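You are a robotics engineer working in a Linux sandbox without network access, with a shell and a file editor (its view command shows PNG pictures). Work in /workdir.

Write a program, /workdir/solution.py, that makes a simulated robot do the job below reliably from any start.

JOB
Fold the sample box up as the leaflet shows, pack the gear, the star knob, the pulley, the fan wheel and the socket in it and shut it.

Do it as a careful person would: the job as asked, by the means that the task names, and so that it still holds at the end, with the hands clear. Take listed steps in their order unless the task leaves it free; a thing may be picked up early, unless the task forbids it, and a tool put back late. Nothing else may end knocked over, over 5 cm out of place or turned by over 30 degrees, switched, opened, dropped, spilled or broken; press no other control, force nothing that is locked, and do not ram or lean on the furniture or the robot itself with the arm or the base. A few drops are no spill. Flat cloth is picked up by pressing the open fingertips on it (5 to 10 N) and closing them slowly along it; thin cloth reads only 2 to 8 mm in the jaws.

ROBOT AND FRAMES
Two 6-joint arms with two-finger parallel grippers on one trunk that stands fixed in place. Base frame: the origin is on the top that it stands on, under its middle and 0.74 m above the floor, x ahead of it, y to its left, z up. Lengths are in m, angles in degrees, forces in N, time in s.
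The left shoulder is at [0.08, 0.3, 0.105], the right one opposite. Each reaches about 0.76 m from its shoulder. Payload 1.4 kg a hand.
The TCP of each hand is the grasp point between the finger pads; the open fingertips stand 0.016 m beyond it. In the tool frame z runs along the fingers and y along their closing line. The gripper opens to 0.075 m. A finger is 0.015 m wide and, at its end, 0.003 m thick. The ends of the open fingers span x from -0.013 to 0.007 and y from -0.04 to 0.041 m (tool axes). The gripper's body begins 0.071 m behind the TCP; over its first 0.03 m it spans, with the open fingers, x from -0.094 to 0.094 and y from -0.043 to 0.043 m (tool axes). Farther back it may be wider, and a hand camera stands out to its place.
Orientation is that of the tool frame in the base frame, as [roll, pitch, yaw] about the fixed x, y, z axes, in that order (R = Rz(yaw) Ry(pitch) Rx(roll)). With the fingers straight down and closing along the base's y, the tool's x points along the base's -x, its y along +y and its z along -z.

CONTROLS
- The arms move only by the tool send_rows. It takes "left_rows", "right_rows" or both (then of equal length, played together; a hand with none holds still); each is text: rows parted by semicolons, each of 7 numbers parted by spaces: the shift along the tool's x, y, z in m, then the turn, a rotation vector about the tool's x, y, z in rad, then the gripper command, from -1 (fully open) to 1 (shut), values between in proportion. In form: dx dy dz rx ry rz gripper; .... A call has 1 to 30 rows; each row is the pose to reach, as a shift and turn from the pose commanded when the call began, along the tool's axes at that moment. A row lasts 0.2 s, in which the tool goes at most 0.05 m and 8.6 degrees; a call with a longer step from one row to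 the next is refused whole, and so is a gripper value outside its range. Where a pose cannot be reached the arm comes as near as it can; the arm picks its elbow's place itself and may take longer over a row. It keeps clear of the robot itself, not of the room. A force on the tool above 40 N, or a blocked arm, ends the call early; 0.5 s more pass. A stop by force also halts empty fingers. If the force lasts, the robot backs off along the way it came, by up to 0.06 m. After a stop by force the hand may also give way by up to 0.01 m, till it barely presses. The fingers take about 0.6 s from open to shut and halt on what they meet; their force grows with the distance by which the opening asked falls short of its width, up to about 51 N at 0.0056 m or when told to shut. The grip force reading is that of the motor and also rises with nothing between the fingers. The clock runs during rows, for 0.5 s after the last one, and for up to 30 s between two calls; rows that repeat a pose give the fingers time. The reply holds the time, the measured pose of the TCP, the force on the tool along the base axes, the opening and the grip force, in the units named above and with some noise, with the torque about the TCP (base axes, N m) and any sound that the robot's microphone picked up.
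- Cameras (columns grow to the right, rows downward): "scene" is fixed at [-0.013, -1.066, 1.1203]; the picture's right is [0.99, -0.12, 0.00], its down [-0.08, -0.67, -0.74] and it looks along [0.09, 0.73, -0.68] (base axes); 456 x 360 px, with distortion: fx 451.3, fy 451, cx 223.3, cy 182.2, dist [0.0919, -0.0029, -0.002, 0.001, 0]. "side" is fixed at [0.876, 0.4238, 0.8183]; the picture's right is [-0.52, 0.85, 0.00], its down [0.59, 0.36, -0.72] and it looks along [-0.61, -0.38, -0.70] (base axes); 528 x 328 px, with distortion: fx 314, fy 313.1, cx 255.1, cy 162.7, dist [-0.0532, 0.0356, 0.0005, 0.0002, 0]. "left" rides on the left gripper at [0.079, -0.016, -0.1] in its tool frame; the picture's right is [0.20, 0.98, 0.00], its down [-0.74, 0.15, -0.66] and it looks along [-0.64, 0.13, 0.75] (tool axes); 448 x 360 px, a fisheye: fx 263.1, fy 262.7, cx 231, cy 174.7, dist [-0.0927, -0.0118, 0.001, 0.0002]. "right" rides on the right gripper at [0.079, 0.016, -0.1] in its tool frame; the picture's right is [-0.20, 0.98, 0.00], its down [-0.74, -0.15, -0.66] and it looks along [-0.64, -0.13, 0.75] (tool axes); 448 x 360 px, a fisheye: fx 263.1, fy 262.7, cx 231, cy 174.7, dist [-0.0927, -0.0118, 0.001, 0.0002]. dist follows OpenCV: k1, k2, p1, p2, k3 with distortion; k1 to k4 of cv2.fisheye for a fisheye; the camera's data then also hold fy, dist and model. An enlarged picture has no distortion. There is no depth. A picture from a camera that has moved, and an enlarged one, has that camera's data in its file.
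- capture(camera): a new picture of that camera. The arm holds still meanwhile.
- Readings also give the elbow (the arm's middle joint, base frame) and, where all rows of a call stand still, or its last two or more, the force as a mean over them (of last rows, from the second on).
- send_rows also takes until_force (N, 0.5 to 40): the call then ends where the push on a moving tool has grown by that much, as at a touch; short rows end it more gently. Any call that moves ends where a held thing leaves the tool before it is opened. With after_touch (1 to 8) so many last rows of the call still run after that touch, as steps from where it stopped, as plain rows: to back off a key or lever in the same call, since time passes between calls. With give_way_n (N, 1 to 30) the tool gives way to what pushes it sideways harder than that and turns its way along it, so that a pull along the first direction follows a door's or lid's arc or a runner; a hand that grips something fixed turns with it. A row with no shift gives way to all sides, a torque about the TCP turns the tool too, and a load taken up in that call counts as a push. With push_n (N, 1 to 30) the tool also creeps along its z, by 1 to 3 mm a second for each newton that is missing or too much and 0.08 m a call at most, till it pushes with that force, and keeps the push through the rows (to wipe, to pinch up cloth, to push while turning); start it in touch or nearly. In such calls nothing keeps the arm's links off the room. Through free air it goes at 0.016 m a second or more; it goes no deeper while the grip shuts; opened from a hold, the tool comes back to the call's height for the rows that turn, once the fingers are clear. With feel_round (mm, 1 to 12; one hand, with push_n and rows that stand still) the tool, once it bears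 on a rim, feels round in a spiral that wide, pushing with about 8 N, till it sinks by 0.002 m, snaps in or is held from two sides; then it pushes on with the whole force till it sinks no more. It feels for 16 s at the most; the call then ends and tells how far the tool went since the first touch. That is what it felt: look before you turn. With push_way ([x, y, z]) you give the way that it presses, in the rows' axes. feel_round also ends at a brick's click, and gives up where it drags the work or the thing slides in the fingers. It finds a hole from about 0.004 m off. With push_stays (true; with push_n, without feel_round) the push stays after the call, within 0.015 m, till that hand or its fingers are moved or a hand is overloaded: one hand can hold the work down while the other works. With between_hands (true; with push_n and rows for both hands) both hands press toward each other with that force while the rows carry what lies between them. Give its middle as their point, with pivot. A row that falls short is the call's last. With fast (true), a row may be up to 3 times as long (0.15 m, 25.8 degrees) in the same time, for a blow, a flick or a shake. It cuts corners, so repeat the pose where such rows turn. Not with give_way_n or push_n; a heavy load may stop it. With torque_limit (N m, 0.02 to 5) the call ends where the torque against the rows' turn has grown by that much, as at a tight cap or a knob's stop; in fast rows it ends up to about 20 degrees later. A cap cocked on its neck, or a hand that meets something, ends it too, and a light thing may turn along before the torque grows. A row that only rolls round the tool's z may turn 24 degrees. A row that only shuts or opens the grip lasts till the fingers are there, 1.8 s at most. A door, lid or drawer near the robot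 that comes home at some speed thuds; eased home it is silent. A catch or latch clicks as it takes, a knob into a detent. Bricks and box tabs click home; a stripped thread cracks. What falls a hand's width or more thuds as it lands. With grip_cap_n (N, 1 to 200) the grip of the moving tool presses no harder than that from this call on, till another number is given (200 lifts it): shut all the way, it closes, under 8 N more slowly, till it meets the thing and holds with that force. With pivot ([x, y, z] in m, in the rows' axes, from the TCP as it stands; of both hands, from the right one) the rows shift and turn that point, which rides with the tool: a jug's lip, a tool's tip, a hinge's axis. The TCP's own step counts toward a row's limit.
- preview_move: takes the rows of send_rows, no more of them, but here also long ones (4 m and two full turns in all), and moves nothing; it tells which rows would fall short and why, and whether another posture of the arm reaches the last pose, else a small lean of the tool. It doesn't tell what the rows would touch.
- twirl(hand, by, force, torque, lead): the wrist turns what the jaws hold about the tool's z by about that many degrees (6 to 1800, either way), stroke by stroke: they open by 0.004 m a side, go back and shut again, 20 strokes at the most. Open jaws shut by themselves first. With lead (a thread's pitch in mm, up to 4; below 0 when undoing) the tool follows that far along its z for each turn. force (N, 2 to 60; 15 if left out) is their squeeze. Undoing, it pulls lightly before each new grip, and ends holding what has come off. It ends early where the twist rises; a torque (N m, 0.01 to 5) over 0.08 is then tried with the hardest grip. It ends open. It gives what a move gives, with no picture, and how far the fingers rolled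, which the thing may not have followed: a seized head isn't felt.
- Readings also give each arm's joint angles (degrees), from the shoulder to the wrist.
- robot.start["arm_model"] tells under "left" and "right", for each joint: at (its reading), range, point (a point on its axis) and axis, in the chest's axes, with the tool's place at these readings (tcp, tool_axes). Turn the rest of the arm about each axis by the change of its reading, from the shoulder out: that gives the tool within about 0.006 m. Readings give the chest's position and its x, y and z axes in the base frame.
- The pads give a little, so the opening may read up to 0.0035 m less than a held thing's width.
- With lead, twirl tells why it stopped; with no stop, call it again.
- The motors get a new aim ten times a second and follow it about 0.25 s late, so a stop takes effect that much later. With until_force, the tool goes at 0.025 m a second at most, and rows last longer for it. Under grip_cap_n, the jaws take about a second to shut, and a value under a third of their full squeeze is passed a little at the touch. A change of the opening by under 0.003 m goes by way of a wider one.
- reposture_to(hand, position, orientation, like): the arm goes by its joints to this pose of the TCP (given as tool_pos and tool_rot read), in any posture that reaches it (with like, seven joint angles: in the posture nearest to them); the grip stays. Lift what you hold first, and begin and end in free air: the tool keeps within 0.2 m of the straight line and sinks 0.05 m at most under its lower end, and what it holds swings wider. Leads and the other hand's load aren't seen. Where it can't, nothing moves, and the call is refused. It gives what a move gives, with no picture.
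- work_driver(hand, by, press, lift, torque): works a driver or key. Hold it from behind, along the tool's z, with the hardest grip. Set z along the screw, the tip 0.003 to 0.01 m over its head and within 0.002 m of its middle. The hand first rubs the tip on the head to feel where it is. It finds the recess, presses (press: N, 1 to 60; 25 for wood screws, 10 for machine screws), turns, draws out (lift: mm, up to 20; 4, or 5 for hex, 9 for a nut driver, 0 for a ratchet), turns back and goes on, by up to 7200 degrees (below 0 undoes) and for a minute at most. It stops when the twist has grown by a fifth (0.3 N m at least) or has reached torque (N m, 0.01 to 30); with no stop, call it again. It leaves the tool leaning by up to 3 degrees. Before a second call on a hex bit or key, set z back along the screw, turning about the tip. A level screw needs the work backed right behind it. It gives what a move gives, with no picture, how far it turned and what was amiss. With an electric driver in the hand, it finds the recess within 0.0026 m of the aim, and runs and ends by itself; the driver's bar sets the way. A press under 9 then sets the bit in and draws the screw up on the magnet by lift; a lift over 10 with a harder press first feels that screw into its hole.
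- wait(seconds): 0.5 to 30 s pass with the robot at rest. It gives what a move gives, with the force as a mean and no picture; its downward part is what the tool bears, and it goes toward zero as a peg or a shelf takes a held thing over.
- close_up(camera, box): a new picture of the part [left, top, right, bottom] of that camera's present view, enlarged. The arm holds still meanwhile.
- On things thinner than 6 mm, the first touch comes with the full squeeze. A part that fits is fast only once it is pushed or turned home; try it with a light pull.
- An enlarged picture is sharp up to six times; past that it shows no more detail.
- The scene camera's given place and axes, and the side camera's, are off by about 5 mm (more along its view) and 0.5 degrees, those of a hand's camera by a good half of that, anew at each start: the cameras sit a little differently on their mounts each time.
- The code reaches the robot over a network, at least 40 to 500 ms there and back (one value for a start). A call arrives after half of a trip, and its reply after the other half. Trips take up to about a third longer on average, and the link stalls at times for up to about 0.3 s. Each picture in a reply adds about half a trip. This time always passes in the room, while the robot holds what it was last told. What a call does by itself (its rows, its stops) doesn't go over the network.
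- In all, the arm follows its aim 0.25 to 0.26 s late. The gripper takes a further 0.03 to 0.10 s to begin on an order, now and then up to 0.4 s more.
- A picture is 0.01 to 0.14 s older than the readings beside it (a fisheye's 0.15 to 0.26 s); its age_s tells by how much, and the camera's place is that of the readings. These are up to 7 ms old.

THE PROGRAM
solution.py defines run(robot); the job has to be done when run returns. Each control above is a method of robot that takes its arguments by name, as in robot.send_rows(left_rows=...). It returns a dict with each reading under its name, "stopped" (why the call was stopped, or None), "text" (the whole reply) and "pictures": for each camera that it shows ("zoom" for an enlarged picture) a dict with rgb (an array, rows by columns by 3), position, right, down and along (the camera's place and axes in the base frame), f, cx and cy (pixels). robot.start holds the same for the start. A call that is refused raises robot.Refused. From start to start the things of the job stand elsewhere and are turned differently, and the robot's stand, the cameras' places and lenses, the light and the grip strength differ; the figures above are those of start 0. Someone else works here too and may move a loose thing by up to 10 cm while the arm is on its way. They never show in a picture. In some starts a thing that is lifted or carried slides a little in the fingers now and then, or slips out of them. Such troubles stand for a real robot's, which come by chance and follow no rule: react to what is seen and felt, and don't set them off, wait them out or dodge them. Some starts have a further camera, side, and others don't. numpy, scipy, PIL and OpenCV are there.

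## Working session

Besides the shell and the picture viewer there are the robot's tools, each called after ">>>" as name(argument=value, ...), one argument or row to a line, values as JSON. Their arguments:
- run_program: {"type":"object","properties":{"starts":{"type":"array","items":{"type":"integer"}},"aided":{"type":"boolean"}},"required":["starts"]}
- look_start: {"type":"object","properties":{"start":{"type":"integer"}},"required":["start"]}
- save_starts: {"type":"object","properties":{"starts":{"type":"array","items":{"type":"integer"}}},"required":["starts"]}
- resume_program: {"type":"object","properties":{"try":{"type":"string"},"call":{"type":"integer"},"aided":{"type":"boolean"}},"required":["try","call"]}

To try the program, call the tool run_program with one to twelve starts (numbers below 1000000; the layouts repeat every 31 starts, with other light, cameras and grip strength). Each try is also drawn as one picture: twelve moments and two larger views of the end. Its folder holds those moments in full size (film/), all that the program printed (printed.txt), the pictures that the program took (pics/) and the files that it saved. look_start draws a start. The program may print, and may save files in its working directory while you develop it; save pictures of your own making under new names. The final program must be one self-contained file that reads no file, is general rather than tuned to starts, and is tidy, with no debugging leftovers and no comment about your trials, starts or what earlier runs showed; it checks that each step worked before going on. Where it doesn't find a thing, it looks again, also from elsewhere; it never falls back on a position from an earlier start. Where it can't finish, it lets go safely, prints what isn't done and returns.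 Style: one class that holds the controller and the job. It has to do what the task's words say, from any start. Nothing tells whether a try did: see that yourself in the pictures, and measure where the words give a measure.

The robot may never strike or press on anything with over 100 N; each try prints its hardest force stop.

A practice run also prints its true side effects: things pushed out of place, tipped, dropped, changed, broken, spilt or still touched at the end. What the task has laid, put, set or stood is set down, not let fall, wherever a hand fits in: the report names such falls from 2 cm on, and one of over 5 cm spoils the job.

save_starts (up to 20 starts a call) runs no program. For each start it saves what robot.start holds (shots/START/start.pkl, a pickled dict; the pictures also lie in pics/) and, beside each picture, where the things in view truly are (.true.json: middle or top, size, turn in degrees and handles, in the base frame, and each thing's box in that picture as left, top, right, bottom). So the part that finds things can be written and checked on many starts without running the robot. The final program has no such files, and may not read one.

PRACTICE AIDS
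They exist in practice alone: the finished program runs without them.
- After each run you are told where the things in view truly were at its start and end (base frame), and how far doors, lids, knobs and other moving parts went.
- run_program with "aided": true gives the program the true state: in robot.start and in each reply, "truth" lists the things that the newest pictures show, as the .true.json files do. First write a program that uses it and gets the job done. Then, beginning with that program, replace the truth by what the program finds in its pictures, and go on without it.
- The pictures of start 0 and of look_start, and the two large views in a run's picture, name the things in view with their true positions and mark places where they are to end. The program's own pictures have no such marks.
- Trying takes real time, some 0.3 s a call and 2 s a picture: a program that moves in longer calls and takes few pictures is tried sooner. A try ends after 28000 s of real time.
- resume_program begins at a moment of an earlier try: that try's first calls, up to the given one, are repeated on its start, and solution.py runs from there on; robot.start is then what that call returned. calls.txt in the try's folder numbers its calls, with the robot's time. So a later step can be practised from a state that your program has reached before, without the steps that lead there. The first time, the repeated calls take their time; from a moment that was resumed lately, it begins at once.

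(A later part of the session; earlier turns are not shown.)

```bash
cd /workdir; cat src/e_fold.py
```

```text
    # ------------------------------------------------------------ folding
    # A step first yields its plan, without moving. Resumed with the hands in place, it does the work.

    def prise(self, name):
        """Lifts a flat panel's edge: one finger presses the card down, the other one nips the edge and rolls up."""
        p = PANELS[name]
        across = cross(p.out, Z)

        def jaws(roll, width, side, along, press=0, shut=False):
            anchor = p.hinge + across * along + p.out * (reach_of(name) - 70) + Z * CARD / 2
            middle = anchor + (p.out * cos(roll) + Z * sin(roll)) * width / 2
            return Way(tool(middle, p.out * sin(roll) - Z * cos(roll), side * across), 0 if shut else width, -press * Z)

        def raised(way, height):
            return way._replace(pose=shifted(way.pose, height * Z))

        options = [Option((28 - top) / 20 + abs(along) / 200, hand,
                          [raised(jaws(0, OPEN, side, along), HOVER), jaws(-3, OPEN, side, along), jaws(top, OPEN, side, along)],
                          (side, along, top))
                   for hand, side, along, top in product(HANDS, (1, -1), (0, 25, -25), (28, 22))]
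        plan = self.alone(options, [self.obstacles(family(name))], {name: 23.0})
        yield plan._replace(mishaps=[{name: angle} for angle in range(0, 34, 3)])
        hand, (side, along, top) = plan.work.hand, plan.work.choice
        self.follow(hand, [raised(jaws(-3.5, OPEN, side, along), 8)])
        for roll, press, shrink in [(13, 20, 3)] + [(top, 28, 9)] * 3:
            self.follow(hand, [raised(jaws(-3.5, OPEN, side, along), 3)], dwell=0)
            self.follow(hand, [raised(jaws(-3.5, OPEN, side, along), 1), raised(jaws(-3.5, OPEN, side, along, 20), 1)], speed=5, dwell=0)
            excess = np.clip(self.reading[f'{hand}_ft_force'][2] - 20, 0, 8)
            self.aim[hand] = self.aim[hand]._replace(width=0)
            self.follow(hand, [raised(jaws(-3.3, 70, side, along, 20 - excess, True), 0.6)], dwell=4, grip_cap_n=11 if roll == top else 13)
            width = self.width(hand)
            self.follow(hand, [jaws(roll / 2, width - shrink / 3, side, along, press, True),
                               jaws(roll, width - shrink, side, along, press, True)], turn=4, dwell=0)
            self.note(f'nip {width:.1f} {self.width(hand):.1f} {self.reading[hand + "_grasp_force"]}')
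            held, slack = self.reading[f'{hand}_grasp_force'] > 3, min(self.width(hand) + 7, OPEN)
            self.aim[hand] = self.aim[hand]._replace(width=slack)
            self.follow(hand, [jaws(roll, slack, side, along, press), raised(jaws(roll, slack, side, along), 3)]
                        + [raised(jaws(roll, OPEN, side, along), 4)] * 2, dwell=0)
            if roll == top and held:
                break
        self.follow(hand, [raised(jaws(top / 2, OPEN, side, along), 30), plan.work.ways[0]], grip_cap_n=200)

    def push_over(self, name, top, seconds):
        """Folds a lifted panel past upright with one fingertip, so that it stays up when let go."""
        p = PANELS[name]
        across, far, start = cross(p.out, Z), reach_of(name), self.folds[name]
        overlap = np.clip(far * sin(start) - 4, 4, 10)

        def finger(angle, side, lean, slant, along, gap=0, load=1):
            def ray(a):
                return p.out * cos(a) + Z * sin(a)
            contact = max(angle, 99 - lean)
            spot = p.hinge + far * ray(angle) + CARD / 2 * ray(angle - 90) - overlap * ray(contact) + (2 + gap) * ray(contact - 90)
            force = crease_moment(name, max(angle, 90)) / (far - overlap) * ray(max(angle, 90) + 90)
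            fingers = -ray(90 - lean) * cos(slant) + across * sin(slant)
            return Way(tool(spot + across * along, fingers, side * across), 0, load * force)

        def above(way):
            return Way(shifted(way.pose, (HOVER - way.pose[2, 3]) * Z))

        options = []
        for grasp in product((1, -1), (12, 24, 2), (0, 18, -18), (0, 22, -22)):
            first = finger(start, *grasp, 10)
            cost = {12: 0, 24: 0.12, 2: 0.5}[grasp[1]] + abs(grasp[2]) / 120 + abs(grasp[3]) / 300
            options += [Option(cost, hand, [above(first), first, finger(80, *grasp), finger(top, *grasp)], grasp) for hand in HANDS]
        middle = np.array([0, 195 if p.parent == 'lid' else 0, 0])
        spots = [(middle - p.out * back + across * along)[:2] for back, along in ((40, 0), (40, 30), (40, -30), (20, 35), (20, -35))]
        rest = sprung_back(top)
        result = {**dict.fromkeys(family(name), -6.0), name: rest}
        plan = self.with_holder(options, [self.obstacles(family(name))], result, spots, [{name: 90}, {name: top}])
        yield plan
        hand, grasp = plan.work.hand, plan.work.choice
        self.follow(hand, [finger(start, *grasp, 10, 0)], dwell=0)
        self.follow(hand, [finger(start, *grasp, 0, 0)] + [finger(a, *grasp) for a in np.linspace(start, 95, 9)])
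        load, angles = 1, np.linspace(95, top, 9)[1:]
        for stretch in np.split(angles, 2 if top > 120 else 1):
            load = np.clip(load * self.trim(hand), 1, 2)
            self.follow(hand, [finger(a, *grasp, 0, load) for a in stretch])
        self.trim(hand)
        self.note('over', hand)
        self.call('wait', seconds=seconds)
        self.follow(hand, [finger(a, *grasp, 3, 0) for a in np.linspace(top, rest - 20, 6)] + [above(finger(rest - 20, *grasp, 8))])

    def stand_up(self, name, top, seconds):
        return self.prise(name) if self.folds[name] < LIFTED else self.push_over(name, top, seconds)

    def fold_ear(self, name, top, seconds=3):
        """Swings an ear inward, past square, with the edge of the shut fingers."""
        p = PANELS[name]
        swing = np.sign(p.hinge[0] * p.hinge[1])
        start, free, poses = self.folds[name] - 6, sprung_back(top) - 12, {}

        def finger(angle, turn, share, lead, slant, gap=0, load=1):
            if angle not in poses:
                side = self.folds[p.parent] - 7 * sin(min(angle, 90))
                poses[angle] = panel_poses({**self.folds, p.parent: side, name: angle})[name]
            inward = poses[angle][:3, 2]
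            lean = np.interp(angle, [45, 115], [lead, 0])
            T = tool((0, 0, 0), -np.sign(p.hinge[0]) * X * sin(lean) + Y * sin(slant) - Z, heading(turn + swing * share * angle))
            thickness = (apply(T, FINGER_CORNERS) @ inward).max()
            spot = apply(poses[angle], p.hinge * (0.89, 1, 1) + 38 * p.out - (CARD / 2 + thickness + gap) * Z)
            return Way(shifted(T, spot), 0, load * inward * crease_moment(name, angle) / 38)

        def above(way):
            return Way(shifted(way.pose, (HOVER + 8 - way.pose[2, 3]) * Z))

        options = []
        for grasp in product(range(0, 360, 30), (0.5, 1) if 'front' in name else (0, 0.5, 1), (28, 18), (0, 15, -15)):
            ways = [finger(start, *grasp, 12)] + [finger(max(a, start), *grasp) for a in (30, 60, min(top - 20, 100), top)]
            blunt = sum(max(0, -way.pose[:3, 0] @ unit(way.force)) * weight for way, weight in zip(ways, (3, 3, 2, 1, 1)))
            cost = blunt / 12 + (28 - grasp[2]) / 40 + abs(grasp[3]) / 100
            options += [Option(cost, hand, [above(ways[0])] + ways + [above(finger(free, *grasp, 5))], grasp) for hand in HANDS]
        spots = ((45, 35), (45, 55), (20, 50), (50, 20)) if 'front' in name else ((50, 105), (50, 140), (20, 150), (50, 180))
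        spots = [(-np.sign(p.hinge[0]) * x, y) for x, y in spots]
        plan = self.with_holder(options, [self.obstacles([name])], {name: sprung_back(top + 6)}, spots, [{name: 100}])
        yield plan
        hand, grasp = plan.work.hand, plan.work.choice
        poses.clear()
        self.follow(hand, [finger(start, *grasp, 12, 0)] + [finger(a, *grasp) for a in np.linspace(start, top, 16)])
        self.note('over', hand)
        self.call('wait', seconds=seconds)
        self.follow(hand, [finger(a, *grasp, 3, 0) for a in np.linspace(top, free, 6)] + [above(finger(free, *grasp, 5))])

    def slide(self, goal):
        """Takes the box by a wall that stands, lowers the tray if it is tilted and slides it to a pose on the table."""
        walls = [name for name in ('left side', 'right side', 'front wall') if self.folds[name] > 65]
        move, tilt, level = inv(self.box) @ goal, self.folds['floor'], {'floor': 0.0}

        def floor(angle):
            return panel_poses({**self.folds, 'floor': angle})['floor']

        options = []
        for name, along, side, slant, hand in product(walls, (0, 30, -30), (1, -1), (0, 15, -15, 30, -30), HANDS):
            p = PANELS[name]
            across = cross(p.out, Z)
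            middle = p.hinge + across * along + 22 * Z + p.out * (33 * cos(self.folds[name]) - 3.3 * (name == 'front wall'))
            grasp = tool(middle, across * sin(slant) - Z * cos(slant), side * across)
            over = grasp @ pose(p=-55 * Z)
            ways = [Way(T, 36) for T in (floor(tilt) @ over, floor(tilt) @ grasp, grasp, move @ grasp, move @ over)]
            options.append(Option(abs(along) / 300 + abs(slant) / 100, hand, ways, (name, along, side, slant)))
        tray = family('left side') + family('right side') + family('front wall')
        scenes = [self.obstacles(tray + ['floor'])] * 2 + [self.obstacles(tray, level), self.obstacles(tray, level, move)]
        plan = self.alone(options, scenes, {})
        yield plan
        hand, grasp, tilt, wall = plan.work.hand, plan.work.ways[2].pose, self.folds['floor'], plan.work.choice[0]
        straightened = shifted(grasp, -PANELS[wall].out * 33 * cos(self.folds[wall]))
        self.park(OTHER[hand])
        self.follow(hand, [plan.work.ways[0], Way(floor(tilt) @ grasp, 36)])
        self.grip(hand, 0, 25)
        self.note('pinch', hand)
        if self.width(hand) < 0.7:
            raise Trouble('the wall was missed')
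        lowering = [Way(floor(angle) @ grasp) for angle in np.arange(tilt, 0, -6)]
        there = inv(self.box) @ goal @ straightened
        self.follow(hand, lowering + [Way(shifted(grasp, 3 * Z)), Way(shifted(there, 3 * Z)), Way(there)], speed=14, turn=4)
        self.parts, self.box, self.folds['floor'] = self.parts_with_box_at(goal), goal, 0.0
        self.grip(hand, 36, dwell=1)
        self.follow(hand, [Way(straightened @ pose(p=-55 * Z), 36)])

    def at_front(self, route, result):
        """The plan for work on the front wall, with the floor held down. route(side, slant, along) gives the ways."""
        options = []
        for grasp in product((1, -1), (0, 15, 30, 40, -15, -30, -40), self.overhanging(-101, (0, 20, -20, 45, -45))):
            options += [Option(abs(grasp[1]) / 150 + abs(grasp[2]) / 200, hand, route(*grasp), grasp) for hand in HANDS]
        scene = self.obstacles(family('front wall') + ['left front ear', 'right front ear'])
        return self.with_holder(options, [scene], result, [(0, 50), (35, 50), (-35, 50)], [], leans=(15, 30, 42))

    def crease_front(self, top=118):
        """Takes the overhanging inner wall between the jaws and bends it up, so that it will roll over later."""
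        def bending(lean, hook, *grasp, spare=0):
            inner = np.array([0, -114, 3.5 + spare])
            width = max(9, (inner - PANELS['wall top'].hinge - 48.8 * ray(hook)) @ leaning(90, lean + 90) + 1.5 + spare)
            return astride(inner, lean, width, (spare == 0) * (2.5 * sin(hook) * Y - 4 * Z), *grasp)

        def route(*grasp):
            fork, loose = bending(50, 0, *grasp, spare=7), bending(20, 58, *grasp, spare=4)
            bend = [bending(*stage, *grasp) for stage in ((50, 0), (35, 30), (15, 60), (0, 84), (-15, 104), (90 - top, top))]
            return [moved(fork, 50 * Z - 62 * Y), moved(fork, -62 * Y), fork, *bend,
                    bending(0, 84, *grasp, spare=2), loose, moved(loose, 70 * ray(60))]

        plan = self.at_front(route, {'wall top': 55.0, 'inner wall': 3.0})
        yield plan
        hand, ways = plan.work.hand, plan.work.ways
        self.follow(hand, ways[1:3], grip_cap_n=25)
        self.follow(hand, ways[3:-3], speed=8)
        self.note('bend', hand)
        self.follow(hand, ways[-3:])

    def raise_front(self):
        """Pushes the overhanging front wall up against the ears."""
        def lifting(wall, *grasp, gap=0):
            contact = max(wall, 45)
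            inner = PANELS['front wall'].hinge + 45.2 * ray(wall) - 9 * ray(contact) + (4 + gap) * ray(contact - 90)
            return astride(inner, 45, 0, 5.5 * (gap == 0) * ray(contact + 90), *grasp)

        def route(*grasp):
            near, free = lifting(0, *grasp, gap=10), lifting(42, *grasp, gap=8)
            return ([moved(near, (0, y, z)) for y, z in ((-65, 65), (-55, 25), (-18, 0), (0, 0))]
                    + [lifting(wall, *grasp) for wall in np.linspace(0, 96, 8)] + [free, moved(free, 30 * Z - 45 * Y)])

        plan = self.at_front(route, {'front wall': 48.0})
        yield plan
        hand, ways = plan.work.hand, plan.work.ways
        self.follow(hand, ways[1:4])
        self.follow(hand, ways[4:-2], speed=8)
        self.trim(hand, 2)
        self.note('lift', hand)
        self.follow(hand, ways[-2:], speed=12)

    def roll_front(self):
        """One finger holds the front wall upright while the other one rolls the inner wall over. Then its tabs are pressed home."""
        rolled = self.folds['wall top'] + self.folds['inner wall'] > 150

        def jaws(y, z, lean, push, press, *grasp, width=33):
            return astride(np.array([0, y, z]) + leaning(90, lean + 90) * width, lean, width, push * Y - press * Z, *grasp)

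        def route(*grasp):
            stages = [(-142, 54, 45, 0, 0), (-130, 40, 45, 0, 0), (-98, 38, 45, 1.5, 0.5), (-81.5, 37.5, 45, 2.5, 1), (-83.5, 37.5, 30, 1, 2),
                      (-85, 37.5, 15, 0.5, 3), (-86.5, 37.5, 4, 0, 4), (-87, 34, 0, 0, 5), (-86.5, 30, 0, 0.5, 5), (-84, 25, 0, 1, 5)]
            return ([jaws(*stage, *grasp) for stage in ([(-89, 70, 0, 0, 0), (-89, 30, 0, 0, 0)] if rolled else stages)]
                    + [jaws(-80, 15, 0, 1, 3, *grasp, width=29), jaws(-79, 7, 0, 0, 1, *grasp, width=24)])

        plan = self.at_front(route, dict.fromkeys(TRAY, 90.0))
        unrolled = [{'front wall': wall, 'wall top': top, 'inner wall': inner}
                    for wall, top, inner in product((35, 45, 55), (45, 55), (5, 20, 35, 50))]
        yield plan._replace(mishaps=unrolled + [{**plan.result, 'wall top': 72.0, 'inner wall': 106.0}])
        hand, ways, (side, slant, along), clicks = plan.work.hand, plan.work.ways, plan.work.choice, self.clicks
        if not rolled:
            self.follow(hand, ways[1:4], speed=8, grip_cap_n=25)
            self.trim(hand, 2)
            self.note('upright', hand)
            for way in ways[4:-2]:
                self.follow(hand, [way], speed=5, turn=4)
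                self.note('roll', hand)
                if self.tip(hand)[2, 3] > way.pose[2, 3] + 7:
                    raise Trouble('the inner wall is caught on the ears')
        self.follow(hand, ways[-3:], speed=6)
        self.note('down', hand)
        if self.width(hand) > 36:
            raise Trouble('the inner wall has not gone down')
        pinch = shifted(ways[-1].pose, -4.5 * Y)
        for force in (8, 6, 12):
            self.follow(hand, [Way(pinch)], dwell=5, grip_cap_n=50)
            self.note('shut', hand)
            self.grip(hand, 0, force)
            self.note('eased', hand)
            self.follow(hand, [Way(shifted(pinch, -2 * Z), 0, -(8 + force) * Z)], dwell=3)
            self.note('dragged', hand)
            self.follow(hand, [Way(pinch)], dwell=0)
            self.grip(hand, 30)
            if self.clicks > clicks:
                break
            self.follow(hand, [Way(shifted(pinch, 3 * Z), 30)])
        for x in (along, 35, -35):
            press = astride(np.array([0, -72, 48]), 0, 0, -22 * Z, side, slant, x)
            hover = Way(shifted(press.pose, 16 * Z))
            self.follow(hand, [hover._replace(width=self.aim[hand].width), hover, hover])
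            self.follow(hand, [Way(press.pose), press], speed=4, dwell=3)
            self.note('press', hand)
            self.follow(hand, [Way(press.pose), Way(shifted(press.pose, 35 * Z))])
            if self.clicks >= clicks + 2:
                self.locked = set(TRAY)
                return
        raise Trouble('the tabs have not clicked home')

    def fold_back(self, top=92):
        """Holds the back wall down and swings the overhanging tray up against it. The tray stays tilted."""
        def tilted(angle):
            return {'floor': angle, 'back wall': angle}

        def finger(angle, lean, side, slant, along, gap=0):
            contact = max(angle, 90 - lean)
            spot = PANELS['floor'].hinge + 154.5 * ray(angle) - 16 * ray(contact) + (4 + gap) * ray(contact - 90) + along * X
            push = 2.0 * (gap == 0) * ray(contact + 90)
            return Way(tool(spot, leaning(90, lean) * cos(slant) + X * sin(slant), side * X), 0, push)

        options = []
        for grasp in product((62, 52), (1, -1), (0, 15, 30, 42, -15, -30, -42), self.overhanging(-38, (0, 25, -25, 60, -60))):
            first = finger(0, *grasp, 10)
            ways = [Way(shifted(first.pose, 45 * Z - 45 * Y)), first] + [finger(a, *grasp) for a in (30, 60, top)]
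            cost = (62 - grasp[0]) / 50 + abs(grasp[2]) / 150 + abs(grasp[3]) / 200
            options += [Option(cost, hand, ways, grasp) for hand in HANDS]
        tray = [name for name in PANELS if name not in family('back wall')]
        plan = self.with_holder(options, [self.obstacles(tray)], tilted(40.0), [(0, 110)], [tilted(70), tilted(top)],
                                leans=(20, 32, 44), towards=(180, 160, 200, 140, 220, 120, 240))
        yield plan
        hand, grasp = plan.work.hand, plan.work.choice
        self.follow(hand, [Way(shifted(plan.work.ways[1].pose, -30 * Y)), Way(plan.work.ways[1].pose)])
        for angles in ((0, 10, 20, 30), (40, 50, 60), (70, 80, top)):
            self.follow(hand, [finger(a, *grasp) for a in angles], speed=14)
            self.note('lift', hand)
        self.call('wait', seconds=4)
        last = finger(35, *grasp, 10)
        self.follow(hand, [finger(a, *grasp, 1) for a in np.linspace(top, 42, 6)] + [last, Way(last.pose @ pose(p=-45 * Z))], speed=14)

    def shut_lid(self):
        """One hand holds the front wall down while the other one pushes the lid over; then the first one tucks the flap in."""
        back, lid, flap = (self.folds[name] for name in ('back wall', 'lid', 'lid flap'))

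        def on(name, y, gap, *angles):
            T = panel_poses({**self.folds, **lid_folds(*angles)})[name]
            return apply(T, (0, y, -gap)), T[:3, 2]

        def pushing(back, lid, y, width, load, *grasp, gap=0):
            spot, inward = on('lid' if y > 120 else 'back wall', y, 2.5 + gap, back, lid, flap)
            return astride(spot + leaning(90, 30) * width, -60, width, load * inward, *grasp)

        def clasping(lid, push, *grasp):
            wall = np.array([0, 78.3, 33])
            span = wall - on('lid', 158, 0.5, 90, lid, flap)[0]
            return astride(wall, np.degrees(np.arctan2(span[2], span[1])), np.linalg.norm(span), -push * Y - 4.5 * sin(lid) * Z, *grasp)

        def tucking(slope, flap, load, *grasp, gap=0):
            spot, inward = on('lid flap', 288.5, 0.5 + gap, 88, slope - 88, flap)
            return astride(spot + leaning(90, 130) * 30, 40, 30, load * (inward - 0.3 * Z), *grasp)

        fresh = lid < 25
        rising = [(back + t * ((80 if fresh else 90) - back), lid + 6 * t * fresh) for t in np.linspace(0, 1, 5)]
        clasps = [max(angle, min(lid, 68)) for angle in (40, 54, 68)]
        stages = [rising[0], rising[0], rising[2], rising[4], (88, lid), (90, clasps[0]), (90, 68)]

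        def rear_route(*grasp):
            y, load = (240, 1) if fresh else (114, 5)
            first = pushing(back, lid, y, 0, 0, *grasp, gap=15)
            rise = [pushing(*stage, y, 0, load * k / 4, *grasp) for k, stage in enumerate(rising)]
            over = [pushing(84, lid + 6, 200, 0, 1.5, *grasp), pushing(88, lid + 8, 162, 45, 2.4, *grasp)] if fresh else rise[-1:]
            return [Way(first.pose @ pose(p=-40 * Z)), first], rise, over + [clasping(angle, 5, *grasp) for angle in clasps]

        def front_route(*grasp):
            hold = astride(np.array([0, -72.5, 49.5]), 45, 0, -16 * Z, *grasp)
            around = [Way(shifted(hold.pose, d)) for d in (4 * Z, 6 * Z - 45 * Y, 70 * Z - 45 * Y)]
            return [Way(shifted(hold.pose, 30 * Z)), hold], around, astride(np.array([0, -52, 48]), 25, 0, -4 * Z, *grasp)

        rears, fronts = [], []
        for hand, grasp in product(HANDS, product((1, -1), (0, 15, 30, 42, -15, -30, -42), (0, 25, -25))):
            cost = abs(grasp[1]) / 150 + abs(grasp[2]) / 200
            start, rise, over = rear_route(*grasp)
            rears.append(Option(cost, hand, start + rise[2::2] + over[-4:-2] + over[-1:], grasp))
            start, around, press = front_route(*grasp)
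            fronts.append(Option(cost, hand, start + [around[-1], tucking(166, 105, 0, *grasp), press], grasp))
        touched = ['lid', 'back wall', 'lid flap', 'front wall', 'wall top', 'inner wall', 'left front ear', 'right front ear']
        plan = self.paired(self.rate(rears, [self.obstacles(touched, lid_folds(*stage, flap)) for stage in stages]),
                           self.rate(fronts, [self.obstacles(touched)]), lid_folds(88.0, 92.0, 88.0))
        yield plan._replace(mishaps=AJAR + [lid_folds(*angles, flap) for angles in product(range(45, 86, 8), range(0, 76, 8))])
        rear, front = plan.work, plan.hold
        (_, hold), around, press = front_route(*front.choice)
        start, rise, over = rear_route(*rear.choice)
        self.follow(rear.hand, start[1:] + rise, speed=14)
        self.note('rise', rear.hand)
        for way in over + [clasping(68, 0, *rear.choice)]:
            self.follow(rear.hand, [way], speed=10)
        self.note('relax', rear.hand)
        self.holder = None
        self.follow(front.hand, [Way(hold.pose)] + around, speed=14)
        self.folds.update(lid_folds(89.0, max(lid, 65.0), flap))
        self.look([lid_folds(89.0, max(lid, 65.0), flap)] + AJAR)
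        for attempt in range(3):
            slope, bend = self.folds['back wall'] + self.folds['lid'], self.folds['lid flap']
            if slope > 167 and bend > 75:
                break
            if attempt == 2 or attempt and slope > 160 and bend < 72:
                raise Trouble('the flap has not gone in')
            leant = 45 * (cos(self.folds['back wall']) - cos(88)) * Y
            self.follow(front.hand, [moved(tucking(slope, bend, 0, *front.choice, gap=gap), leant) for gap in (22, 0)], speed=12)
            self.note('touch', front.hand)
            for stage in ((slope + 1, max(bend, 78), 2), ((slope + 158) / 2, 98, 3.6), (158, 110, 4.2), (161, 112, 4.2), (165, 110, 4), (169, 106, 3.5)):
                yielded = (self.tip(rear.hand) - self.aimed(rear.hand).pose)[1, 3]
                self.follow(front.hand, [moved(tucking(*stage, *front.choice), np.clip(yielded, 0, 14) * Y)], speed=8)
                self.note(f'tuck {yielded:.1f}', front.hand)
            self.follow(front.hand, [Way(self.aimed(front.hand).pose @ pose(p=-30 * Z), 30), around[-1]])
            self.note('free', front.hand)
            self.folds.update(lid_folds(86.0, 83.0, 91.0))
            self.look([lid_folds(86.0, 83.0, 91.0)] + AJAR)
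        self.follow(front.hand, [Way(shifted(press.pose, 45 * Z))])
        self.follow(front.hand, [press], speed=5, dwell=3, until_force=14)
        self.note('press', front.hand)
        self.follow(rear.hand, [Way(self.aimed(rear.hand).pose @ pose(p=-60 * Z), 48)])
        self.follow(front.hand, [Way(shifted(press.pose, 50 * Z))], speed=8)
```

```bash
cd /workdir; cat src/g_job.py; cat devbot.py; cat mock.py
```

```text
    # ------------------------------------------------------------ the job

    def inside(self, box, x=0, y=0):
        """How far a point of the box is from the table's edge; below 0 it overhangs."""
        return self.edge - self.outward @ apply(box, (x, y, 0))

    def overhanging(self, y, places):
        """Those places along the box's front at which a finger has room under the card, from y outward."""
        return [x for x in places if max(self.inside(self.box, x + side, y) for side in (-8, 8)) < 9]

    def edge_stations(self, depth):
        """Poses in which the box overhangs from a depth before its middle on: first square to the table's edge, then askew."""
        along, stations = cross(Z, self.outward), []
        for skew, x in ((0, 0), (-55, 0), (55, 0), (-45, 0), (45, 0), (-60, 45), (60, 45), (-75, 45), (75, 45)):
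            middle = self.outward * (self.edge - depth * cos(skew) - (x - 8) * abs(sin(skew))) + along * (along @ WORK_MIDDLE)
            stations += [flat_pose(*(middle + along * shift)[:2], bearing(along) + skew) for shift in sorted(range(-150, 151, 30), key=abs)]
        return stations

    def table_stations(self, yaws):
        """Poses with the tray on the table."""
        shifts = sorted(product(range(-60, 61, 30), range(-90, 31, 30)), key=np.linalg.norm)
        stations = [flat_pose(*(WORK_MIDDLE[:2] + (10, -15) + shift), yaw) for shift, yaw in product(shifts, yaws)]
        return [box for box in stations if self.inside(box) > 68]

    def board_gap(self, goal):
        """How near the card comes to the board on its way to a pose."""
        poses = panel_poses({**self.folds, 'floor': 0.0})
        dots = np.vstack([apply(poses[name], DOTS[name][::3]) for name in PANELS])
        points = np.vstack([apply(blend(self.box, goal, t), dots[dots[:, 2] < 35]) for t in (0.25, 0.5, 0.75, 1)])[:, :2]
        outward = unit(self.board + np.roll(self.board, 1, 0) - 2 * self.board.mean(0))
        return (points @ outward.T - (self.board * outward).sum(1)).max(1).min()

    def rehearse(self, station, tasks):
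        """How many of the tasks could be done at a station, and the least merit of the plans for that."""
        trial, merits, count = copy(self), [1.0], 0
        trial.folds, trial.holder = dict(self.folds), None
        try:
            if station is not self.box:
                merits.append(self.board_gap(station) / 15)
                if min(merits) > 0:
                    merits.append(next(trial.slide(station)).merit + 0.2)
                trial.box, trial.folds['floor'], trial.parts = station, 0.0, self.parts_with_box_at(station)
            for task in tasks:
                while min(merits) > 0 and not task.done(trial):
                    plan = next(task.step(trial))
                    merits.append(plan.merit + 0.3)
                    if plan.result.items() <= trial.folds.items():
                        break
                    trial.folds.update(plan.result)
                count += min(merits) > 0
        except Trouble:
            pass
        return count, min(merit for merit in merits if merit > 0)

    def parts_with_box_at(self, box):
        return {name: part._replace(place=apply(box @ inv(self.box), part.place)) if self.packed(name) else part
                for name, part in self.parts.items()}

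    def best_station(self, stations, tasks):
        best, best_score = None, (0, np.inf)
        for rank, station in enumerate(stations):
            if best_score > (len(tasks), max(0.4, 0.6 - rank / 25)):
                break
            score = self.rehearse(station, tasks)
            self.note(f'station {station[:2, 3]} {bearing(station[:, 0]):.0f} does {score[0]} merit {score[1]:.2f}')
            if score > best_score:
                best, best_score = station, score
        if best is None:
            raise Trouble('no place was found to work at')
        return best

    def perform(self, step):
        """Does one step and looks at what came of it, also when it is cut short."""
        plan = next(step)
        before, most = {name: self.folds[name] for name in plan.result}, max(plan.result.values(), default=0)
        others = [{**before, **mishap} for mishap in plan.mishaps] or [
            {name: angle * part / most for name, angle in plan.result.items()} for part in np.arange(0, most + 13, 3)]
        try:
            self.take_up(plan)
            next(step, None)
        except Trouble:
            self.back_off()
            self.review([before] + others)
            raise
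        self.folds.update(plan.result)
        self.review([] if self.locked >= set(plan.result) else [plan.result, before] + others)

    def work_through(self, tasks, stations=lambda: [], suits=lambda: True):
        """Does tasks in turn, each till it is seen to be done, first moving the box to where they can be done."""
        settled = False
        for k, task in enumerate(tasks):
            for attempt in range(8):
                if task.done(self):
                    break
                self.whim = 0.1 * attempt
                try:
                    if stations() and not (settled and suits() and self.rehearse(self.box, [task]) > (1, 0.3)):
                        station = self.best_station(([self.box] if suits() else []) + stations(), tasks[k:])
                        if station is not self.box:
                            self.perform(self.slide(station))
                        settled = True
                    if suits():
                        self.perform(task.step(self))
                except Trouble as trouble:
                    print(f'Trying again to {task.what}: {trouble}.')
                    settled = False
                    self.back_off()
                    self.with_both(self.park)
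            if not task.done(self):
                raise Trouble(f'could not {task.what}')
            self.mark(task.what)

    def stages(self):
        """The job in the leaflet's order: tasks, the stations to do them at, and whether the box's pose suits them."""
        def lift(name):
            return Task(f'lift the {name}', lambda job: job.prise(name), lambda job: job.folds[name] >= LIFTED)

        def fold(name, top, seconds, least):
            return Task(f'fold the {name}', lambda job: job.stand_up(name, top, seconds), lambda job: job.folds[name] >= least)

        def ear(name, top, least):
            return Task(f'fold the {name}', lambda job: job.fold_ear(name, top), lambda job: job.folds[name] >= least)

        def pack(name):
            return Task(f'pack the {name}', lambda job: job.pack(name), lambda job: job.packed(name))

        def at_edge(depth, leeway):
            ends = [self.inside(self.box, x, -depth) for x in (-45, 45)]
            return min(ends) < leeway and max(ends) > -leeway and self.outward @ self.box[:3, 1] < 0

        def on_table():
            return self.folds['floor'] < 5 and self.inside(self.box) > 55

        near, far = sorted(('left side', 'right side'), key=lambda name: np.linalg.norm(apply(self.box, PANELS[name].hinge)))
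        wings = ('left lid wing', 'right lid wing')
        front = [ear('right front ear', 135, 64), ear('left front ear', 135, 64),
                 Task('crease the inner wall', BoxPacker.crease_front, lambda job: job.folds['wall top'] > 35),
                 Task('raise the front wall', BoxPacker.raise_front, lambda job: job.folds['front wall'] > 32),
                 Task('roll the inner wall home', BoxPacker.roll_front, lambda job: 'inner wall' in job.locked)]
        back = Task('fold the back wall', BoxPacker.fold_back, lambda job: job.folds['back wall'] > 25)
        shut = Task('shut the lid', BoxPacker.shut_lid, lambda job: job.folds['back wall'] + job.folds['lid'] > 172 and job.folds['lid flap'] > 75)
        return [([fold(far, 147, 12, 78)],),
                ([fold(near, 147, 12, 78)], lambda: self.edge_stations(101)),
                (front, lambda: self.edge_stations(101), lambda: at_edge(101, 7)),
                ([ear('left back ear', 145, 72), ear('right back ear', 145, 72), back] + [lift(name) for name in (*wings, 'lid flap')]
                 + [fold(name, 162, 3, 84) for name in wings] + [fold('lid flap', 102, 1, 42)],
                 lambda: self.edge_stations(12), lambda: self.folds['floor'] > 25 or at_edge(15, 20)),
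                ([pack(name) for name in SPOTS], lambda: self.table_stations((0, 40, 80, 180, 140)), on_table),
                ([shut], lambda: self.table_stations((0, -15, 15, 180)), on_table)]

    def do_job(self):
        try:
            self.survey()
            for stage in self.stages():
                self.work_through(*stage)
        except Trouble as trouble:
            print(f'Not finished: {trouble}.')
        self.back_off()
        self.with_both(self.park)


def run(robot):
    BoxPacker(robot).do_job()
import os
os.environ.setdefault('OMP_NUM_THREADS','1');os.environ.setdefault('OPENBLAS_NUM_THREADS','1')
import sys,pickle,time,json,traceback
sys.path.insert(0,'/workdir')
from core import *
import core
cv2.setNumThreads(1)
np.set_printoptions(formatter={'float_kind':lambda v:'%.0f'%v if abs(v)>=20 else '%.1f'%v},linewidth=200)
def short(n): return ''.join(w[0] for w in n.split())
def slim(r): return {k:v for k,v in r.items() if k not in('pictures','truth','text','arm_model')}
def true_box(T,folds):
    "box pose (or None) and the folds that the truth T (dict by name) tells"
    T={k[11:]:t for k,t in T.items() if k.startswith('sample box')}
    ang={k:t['now'] for k,t in T.items() if 'now' in t}
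    if '' not in T: return None,ang
    f={**folds,**ang};tilt=T['']['tilt'] if T['']['tilt']>2 and f['back wall']>10 and T['']['centre'][2]>.005 else 0.
    P=panel_poses({**f,'floor':tilt});A=[apply(P['floor'],(0,0,1.5))[:2]];B=[T['']['centre'][:2]];y0=T['']['yaw'];ang['floor']=tilt
    if tilt>20 and f['lid']<5: ang['back wall']=tilt;ang['lid']=0.
    for k in('left side','right side','front wall','back wall'):
        if k in T: A.append(apply(P['floor'],PANELS[k].hinge)[:2]);B.append(T[k]['pivot'][:2])
    A=np.array(A);B=np.array(B)*1e3
    x=least_squares(lambda x:np.r_[((A@spin(2,np.radians(x[2]))[:2,:2].T+x[:2]-B)/.3).ravel(),(x[2]-y0)/.3],[*B[0],y0]).x
    if T['']['tilt']>1 and not tilt: ang['TILT']=T['']['tilt']
    return flat_pose(*x),ang
def errs(box,folds,tb,ang,least=3):
    o=''
    if tb is not None: D=inv(tb)@box;o='box %s %.1f '%(D[:2,3],bearing(D[:,0]))
    return o+' '.join('%s%+d'%(short(k),folds[k]-v) for k,v in ang.items() if k in folds and abs(folds[k]-v)>least)
class Stop(Exception): pass
class Dev(BoxPacker):
    cheat=False;quiet=True;notepics=True;until=None;tmax=1e9
    def __init__(s,robot,prev=None,n=None):
        s.n=0;s.log=[];s.looks=[];s.truth={};s.fresh={};s.seen={};s.t0=time.time();s.c0=time.process_time()
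        if prev:
            s.robot=robot;L=pickle.load(open(f'/workdir/runs/{prev}/log.pkl','rb'));s.restore([l for l in L['calls'] if l['n']==n][0]['state']);s.n=n
            for h in HANDS:
                A=s.arms[h];q=inverse(A,s.aim[h].pose);T=forward(A,inverse(NOMINAL[h],s.commanded[h]))
                if apart(forward(A,q+give(A,q,s.aim[h].force)),T)[0]>2: s.aim[h]=Way(T,s.reading[h+'_width']*1e3);print('aim reset',h)
        else:
            BoxPacker.__init__(s,robot);s.seen={t['name']:t for t in robot.start.get('truth') or []}
            s.log.append(dict(n=0,control='start',r=slim(robot.start),truth=robot.start.get('truth'),pics={c:{k:v for k,v in p.items() if k!='rgb'} for c,p in robot.start['pictures'].items()}))
    def state(s):
        d={k:v for k,v in s.__dict__.items() if k not in('robot','log','looks','t0','c0','lenses','reading','fresh','seen','cheat','notepics','until','tmax')}
        return pickle.dumps(d|dict(reading=slim(s.reading),lenses={c:{**p,'rgb':p['rgb'].shape} for c,p in s.lenses.items()}))
    def restore(s,state):
        s.__dict__.update(pickle.loads(state));s.lenses={c:{**p,'rgb':np.broadcast_to(np.uint8(0),p['rgb'])} for c,p in s.lenses.items()}
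    def snap(s):
        if s.log: s.log[-1]['state']=s.state()
    def call(s,control,**a):
        if s.log and 'state' not in s.log[-1]: s.snap()
        if s.reading['time']>s.tmax: raise Stop
        r=BoxPacker.call(s,control,**a);s.n+=1
        s.fresh={t['name']:t for t in r.get('truth') or []}
        if control in('capture','close_up'): s.seen.update(s.fresh)
        s.log.append(dict(n=s.n,control=control,camera=a.get('camera'),r=slim(s.reading),truth=r.get('truth') if control in('capture','close_up') else None,pics={c:{k:v for k,v in p.items() if k!='rgb'} for c,p in (r.get('pictures') or {}).items()}))
        for t in r['text'].split('\n'):
            if not t.startswith(('left_','right_','time','chest','left joints','right joints','stops so far')) and t.strip() and (control in('send_rows','wait') or 'command' in t or 'heard' in t or 'force' in t): print('  >>',s.n,t[:160])
        return r
    def save(s): s.snap();pickle.dump(dict(calls=s.log,looks=s.looks),open('log.pkl','wb'));print('end n %d t %.0f real %.0f cpu %.0f'%(s.n,s.reading['time'],time.time()-s.t0,time.process_time()-s.c0))
    def mark(s,t):
        s.last=t;s.snap();print('== MARK',s.n,t,'t=%.0f cpu=%.0f'%(s.reading['time'],time.process_time()-s.c0))
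        if t==s.until: raise Stop
    def changes(s,T):
        tb,ang=true_box(T,{**s.folds,**s.truth});ch={k:v for k,v in ang.items() if abs(v-s.truth.get(k,0))>1.5};s.truth.update(ch);o=''
        if tb is not None and s.box is not None:
            D=inv(s.box)@tb
            if apart(D,np.eye(4))[0]>2.5 or apart(D,np.eye(4))[1]>1.5: o='moved %s %.0f '%(D[:2,3],bearing(D[:,0]))
        return tb,ang,o+' '.join('%s=%d'%(short(k),v) for k,v in sorted(ch.items()))
    def look(s,*a,**k):
        rec=dict(n=s.n,state=s.state(),a=a,k=k);s.looks.append(rec);s.seen={};before=s.box;c=time.process_time();fail=None
        try:
            if s.cheat: s.share=s.understand(s.box_views(),a[0] if a else ())
            else: BoxPacker.look(s,*a,**k)
        except Trouble as e: fail=e
        now,s.box=s.box,before;tb,ang,o=s.changes(s.seen);s.box=now;rec.update(last=s.n,box=tb,folds=ang)
        print(s.n,'look',o,'| err',errs(s.box,s.folds,tb,ang),'share %.2f cpu %.1f'%(getattr(s,'share',0),time.process_time()-c))
        if s.cheat:
            if tb is not None: s.box=tb
            s.folds.update({k:v for k,v in ang.items() if k in PANELS})
        if fail: raise fail
    def understand(s,*a,**k):
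        s.share=BoxPacker.understand(s,*a,**k);return s.share
    def survey(s):
        BoxPacker.survey(s);tb,ang,_=s.changes(s.seen);T=s.seen
        print('survey',errs(s.box,s.folds,tb,ang),'edge %.0f %.0f'%(bearing(s.outward),s.edge),'at',s.box[:2,3],'%.0f'%bearing(s.box[:,0]),s.fixed)
        print('  offsets',*((np.degrees(s.arms[h].offsets),s.arms[h].foot[:3,3]-FOOT[h]) for h in HANDS))
        if 'sample board' in T: print('  board',s.board.mean(0)-np.array(T['sample board']['centre'][:2])*1e3,s.part_errs())
        s.mark('survey')
    def part_errs(s,names=None):
        return ' '.join('%s %s'%(short(k),p.place[:2]-np.array(s.seen[k]['centre'][:2])*1e3)+(' yaw %.0f'%((p.yaw-s.seen[k]['yaw']+90)%180-90) if k=='socket' else '') for k,p in s.parts.items() if k in s.seen and (not names or k in names))
    def spot_part(s,name,views,middle,radius):
        r=BoxPacker.spot_part(s,name,views,middle,radius);t=s.seen.get(name)
        print(s.n,'spot',name,r,s.part_errs([name]),t and ('in box %s z %s tilt %s'%(apply(inv(s.box),np.array(t['centre'])*1e3)[:2],t['foot_top_z'],t['tilt'])));return r
    def note(s,txt,hand=None,pic=True):
        o=''
        if hand:
            T=s.tip(hand);o='%s at %s lag %s F %s w %.1f '%(hand[0],T[:3,3],s.aimed(hand).pose[:3,3]-T[:3,3],np.array(s.reading[hand+'_ft_force'])@s.box[:3,:3],s.width(hand))
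            if pic and s.notepics:
                c=s.fixed[-1];p=s.lenses[c];size=np.array(p['rgb'].shape[1::-1]);uv=pixels(View(p,s.mounts[c],*[None]*4),s.corners())
                half=size/2*np.clip(((np.ptp(uv,axis=0)+14)/size).max(),1/6,1);mid=np.clip((uv.min(0)+uv.max(0))/2,half,size-half)
                s.call('close_up',camera=c,box=[int(round(n)) for n in(*mid-half,*mid+half)]);o+=s.changes(s.fresh)[2]
        print(s.n,txt,o)
    def take_up(s,plan):
        w,h=plan.work,plan.hold
        print('  plan %s m%.2f: %s %s'%(' '.join(map(short,plan.result)),plan.merit,w.hand[0],w.choice),'| %s %s %s'%(h.hand[0],h.choice,h.ways[1].pose[:2,3]) if h else '')
        BoxPacker.take_up(s,plan)
        if s.holder: print('  holder',s.holder[0],'z %.1f'%s.tip(s.holder)[2,3],'lean %.0f'%np.degrees(np.arccos(-s.tip(s.holder)[2,2])),'F',np.array(s.reading[s.holder+'_ft_force']))
    def go(s,first=0):
        out=sys.stdout
        if s.quiet: sys.stdout=open('dev.txt','w',buffering=1)
        s.end='?'
        try:
            if s.board is None: s.survey()
            for stage in s.stages()[first:]: s.work_through(*stage)
            s.end='DONE';s.back_off()
            s.with_both(s.park)
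        except Stop: s.end='stopped'
        except Trouble as e: s.end='TROUBLE %s'%e
        except Exception as e: traceback.print_exc(file=sys.stdout);s.end='CRASH %r'%e
        finally: print(s.end);s.save();sys.stdout=out;print(s.end,'after',getattr(s,'last',None))
def why(s,options,scenes,n=6):
    out=[]
    for o in options:
        q=inverse(s.arms[o.hand],s.box@np.array([w.pose for w in o.ways]))
        sc=[s.comfort(o.hand,q[k:k+1],o.ways[k].width,scenes[min(k,len(scenes)-1)])[0] for k in range(len(q))];k=int(np.argmin(sc))
        b=ball_centres(s.arms[o.hand],q[k]);low=b[:,2]-RADII
        out.append((min(sc),o.hand,o.choice,'way',k,np.degrees(q[k]).round(),'post %.0f low %.0f hand %.0f'%((np.hypot(b[:,0],b[:,1])-RADII-np.where(low<120,55,30)).min(),low.min(),hand_gap((s.box@o.ways[k].pose)[None],o.ways[k].width,scenes[min(k,len(scenes)-1)])[0]),np.round(sc,1)))
    for x in sorted(out,key=lambda x:-x[0])[:n]: print('     ',*x[1:])
from devbot import *
from scipy.spatial.transform import Rotation as Ro
class Refused(Exception): pass
class Mock:
    Refused=Refused
    def __init__(s,start):
        s.start=pickle.load(open(f'/workdir/shots/{start}/start.pkl','rb'));s.r={k:v for k,v in s.start.items() if k.startswith(('left','right','time'))};s.r.update(stopped=None,text='',heard='click, click',left_grasp_force=10,right_grasp_force=10);s.calls=0
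    def send_rows(s,**a):
        s.calls+=1
        for h in HANDS:
            if h+'_rows' not in a: continue
            T0=pose(Ro.from_euler('xyz',s.r[h+'_tool_rot'],degrees=True).as_matrix(),s.r[h+'_tool_pos']);P=np.eye(4);rows=[np.array(r.split(),float) for r in a[h+'_rows'].split(';')];assert len(rows)<=30
            for r in rows:
                T=nudge(r[:6]);d,w=apart(P,T);P=T
                if d>.05 or w>8.6: raise Refused(f'step {d} {w}')
            T=T0@T;s.r[h+'_tool_pos']=list(T[:3,3]);s.r[h+'_tool_rot']=list(Ro.from_matrix(T[:3,:3]).as_euler('xyz',degrees=True))
            cap=s.__dict__[h]=a.get('grip_cap_n',s.__dict__.get(h,200))
            s.r[h+'_width']=(1-r[6])*.0375 if r[6]<1 else {11:.068,13:.068,25:.002,CARRY_GRIP:.038}.get(cap,0)
        s.r['time']+=.2*len(rows)+.8;return dict(s.r)
    def wait(s,seconds): s.r['time']+=seconds;return dict(s.r)
class MockDev(Dev):
    pics=0;quiet=False
    def look(s,*a,**k): MockDev.pics+=3
    def note(s,txt,hand=None):
        if txt.startswith('station'): print('   ',txt)
    def snap(s): pass
    def save(s): print('end t %.0f calls %d pics %d cpu %.0f'%(s.robot.r['time'],s.robot.calls,MockDev.pics,time.process_time()-s.c0))
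    def shoot(s,*a): MockDev.pics+=1
    def spot_part(s,*a): return True
def truth0(start):
    tr={}
    for c in('scene','side','left','right'):
        f=f'/workdir/shots/{start}/pics/000_{c}.true.json'
        if os.path.exists(f): tr.update({t['name']:t for t in json.load(open(f))['things']})
    return tr
def setup(b,start):
    tr=truth0(start);b.box=true_box(tr,b.folds)[0]
    b.outward,b.edge={23:(heading(0),379.),30:(heading(0),475.)}.get(start,(heading(-45),325.))
    b.parts={k:Part(np.r_[np.array(t['centre'][:2])*1e3,8],t['yaw']) for k,t in tr.items() if k in SPOTS}
    t=tr.get('sample board') or dict(centre=np.mean([tr[k]['centre'] for k in SPOTS if k!='socket']+[tr['socket']['centre']]*2,0),yaw=tr['gear']['yaw']);b.board=np.float32(apply(flat_pose(*np.array(t['centre'][:2])*1e3,t['yaw']),[(85,125,0),(-85,125,0),(-85,-125,0),(85,-125,0)])[:,:2])
if __name__=='__main__':
    for st in map(int,sys.argv[1:]):
        m=Mock(st);b=MockDev(m);setup(b,st);print('START',st,b.box[:2,3],'%.0f'%bearing(b.box[:,0]));MockDev.pics=0;b.go()
```

```bash
cd /workdir; ls runs | tail -15; d=$(ls -d runs/058* | head -1); echo $d; ls $d $d/* | head -60; for f in runs/058*/dev.txt; do echo $f $(tail -2 $f); done
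```

```text
056_start30
056_start6
056_start8
058_start0
058_start13
058_start20
058_start21
058_start22
058_start23
058_start24
058_start25
058_start27
058_start29
058_start30
058_start7
runs/058_start0
runs/058_start0/calls.txt
runs/058_start0/dev.txt
runs/058_start0/film.png
runs/058_start0/log.pkl
runs/058_start0/printed.txt
runs/058_start0/solution.py

runs/058_start0:
calls.txt
dev.txt
film
film.png
log.pkl
pics
printed.txt
solution.py

runs/058_start0/film:
00_0s.png
01_96s.png
02_270s.png
03_532s.png
04_744s.png
05_792s.png
06_860s.png
07_896s.png
08_919s.png
09_938s.png
10_969s.png
11_1003s.png

runs/058_start0/pics:
000_left.json
000_left.png
000_right.json
000_right.png
000_scene.json
000_scene.png
000_side.json
000_side.png
003_scene.json
003_scene.png
004_side.json
004_side.png
007_left.json
007_left.png
009_left.json
009_left.png
012_left.json
012_left.png
014_left.json
014_left.png
017_left.json
017_left.png
019_left.json
019_left.png
022_left.json
022_left.png
025_left.json
025_left.png
runs/058_start0/dev.txt TROUBLE could not pack the gear end n 902 t 1003 real 4471 cpu 89
runs/058_start13/dev.txt TROUBLE could not pack the gear end n 929 t 1151 real 5036 cpu 83
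runs/058_start20/dev.txt DONE end n 594 t 924 real 3873 cpu 54
runs/058_start21/dev.txt DONE end n 624 t 928 real 3978 cpu 60
runs/058_start22/dev.txt DONE end n 618 t 1036 real 4270 cpu 61
runs/058_start23/dev.txt TROUBLE could not pack the gear end n 629 t 1246 real 4985 cpu 99
runs/058_start24/dev.txt DONE end n 643 t 1084 real 4382 cpu 61
runs/058_start25/dev.txt DONE end n 640 t 918 real 4086 cpu 56
runs/058_start27/dev.txt DONE end n 681 t 1117 real 4573 cpu 60
runs/058_start29/dev.txt DONE end n 689 t 1097 real 4661 cpu 75
runs/058_start30/dev.txt DONE end n 663 t 1016 real 4318 cpu 90
runs/058_start7/dev.txt TROUBLE the left arm was stopped: out of reach end n 50 t 129 real 428 cpu 11
```

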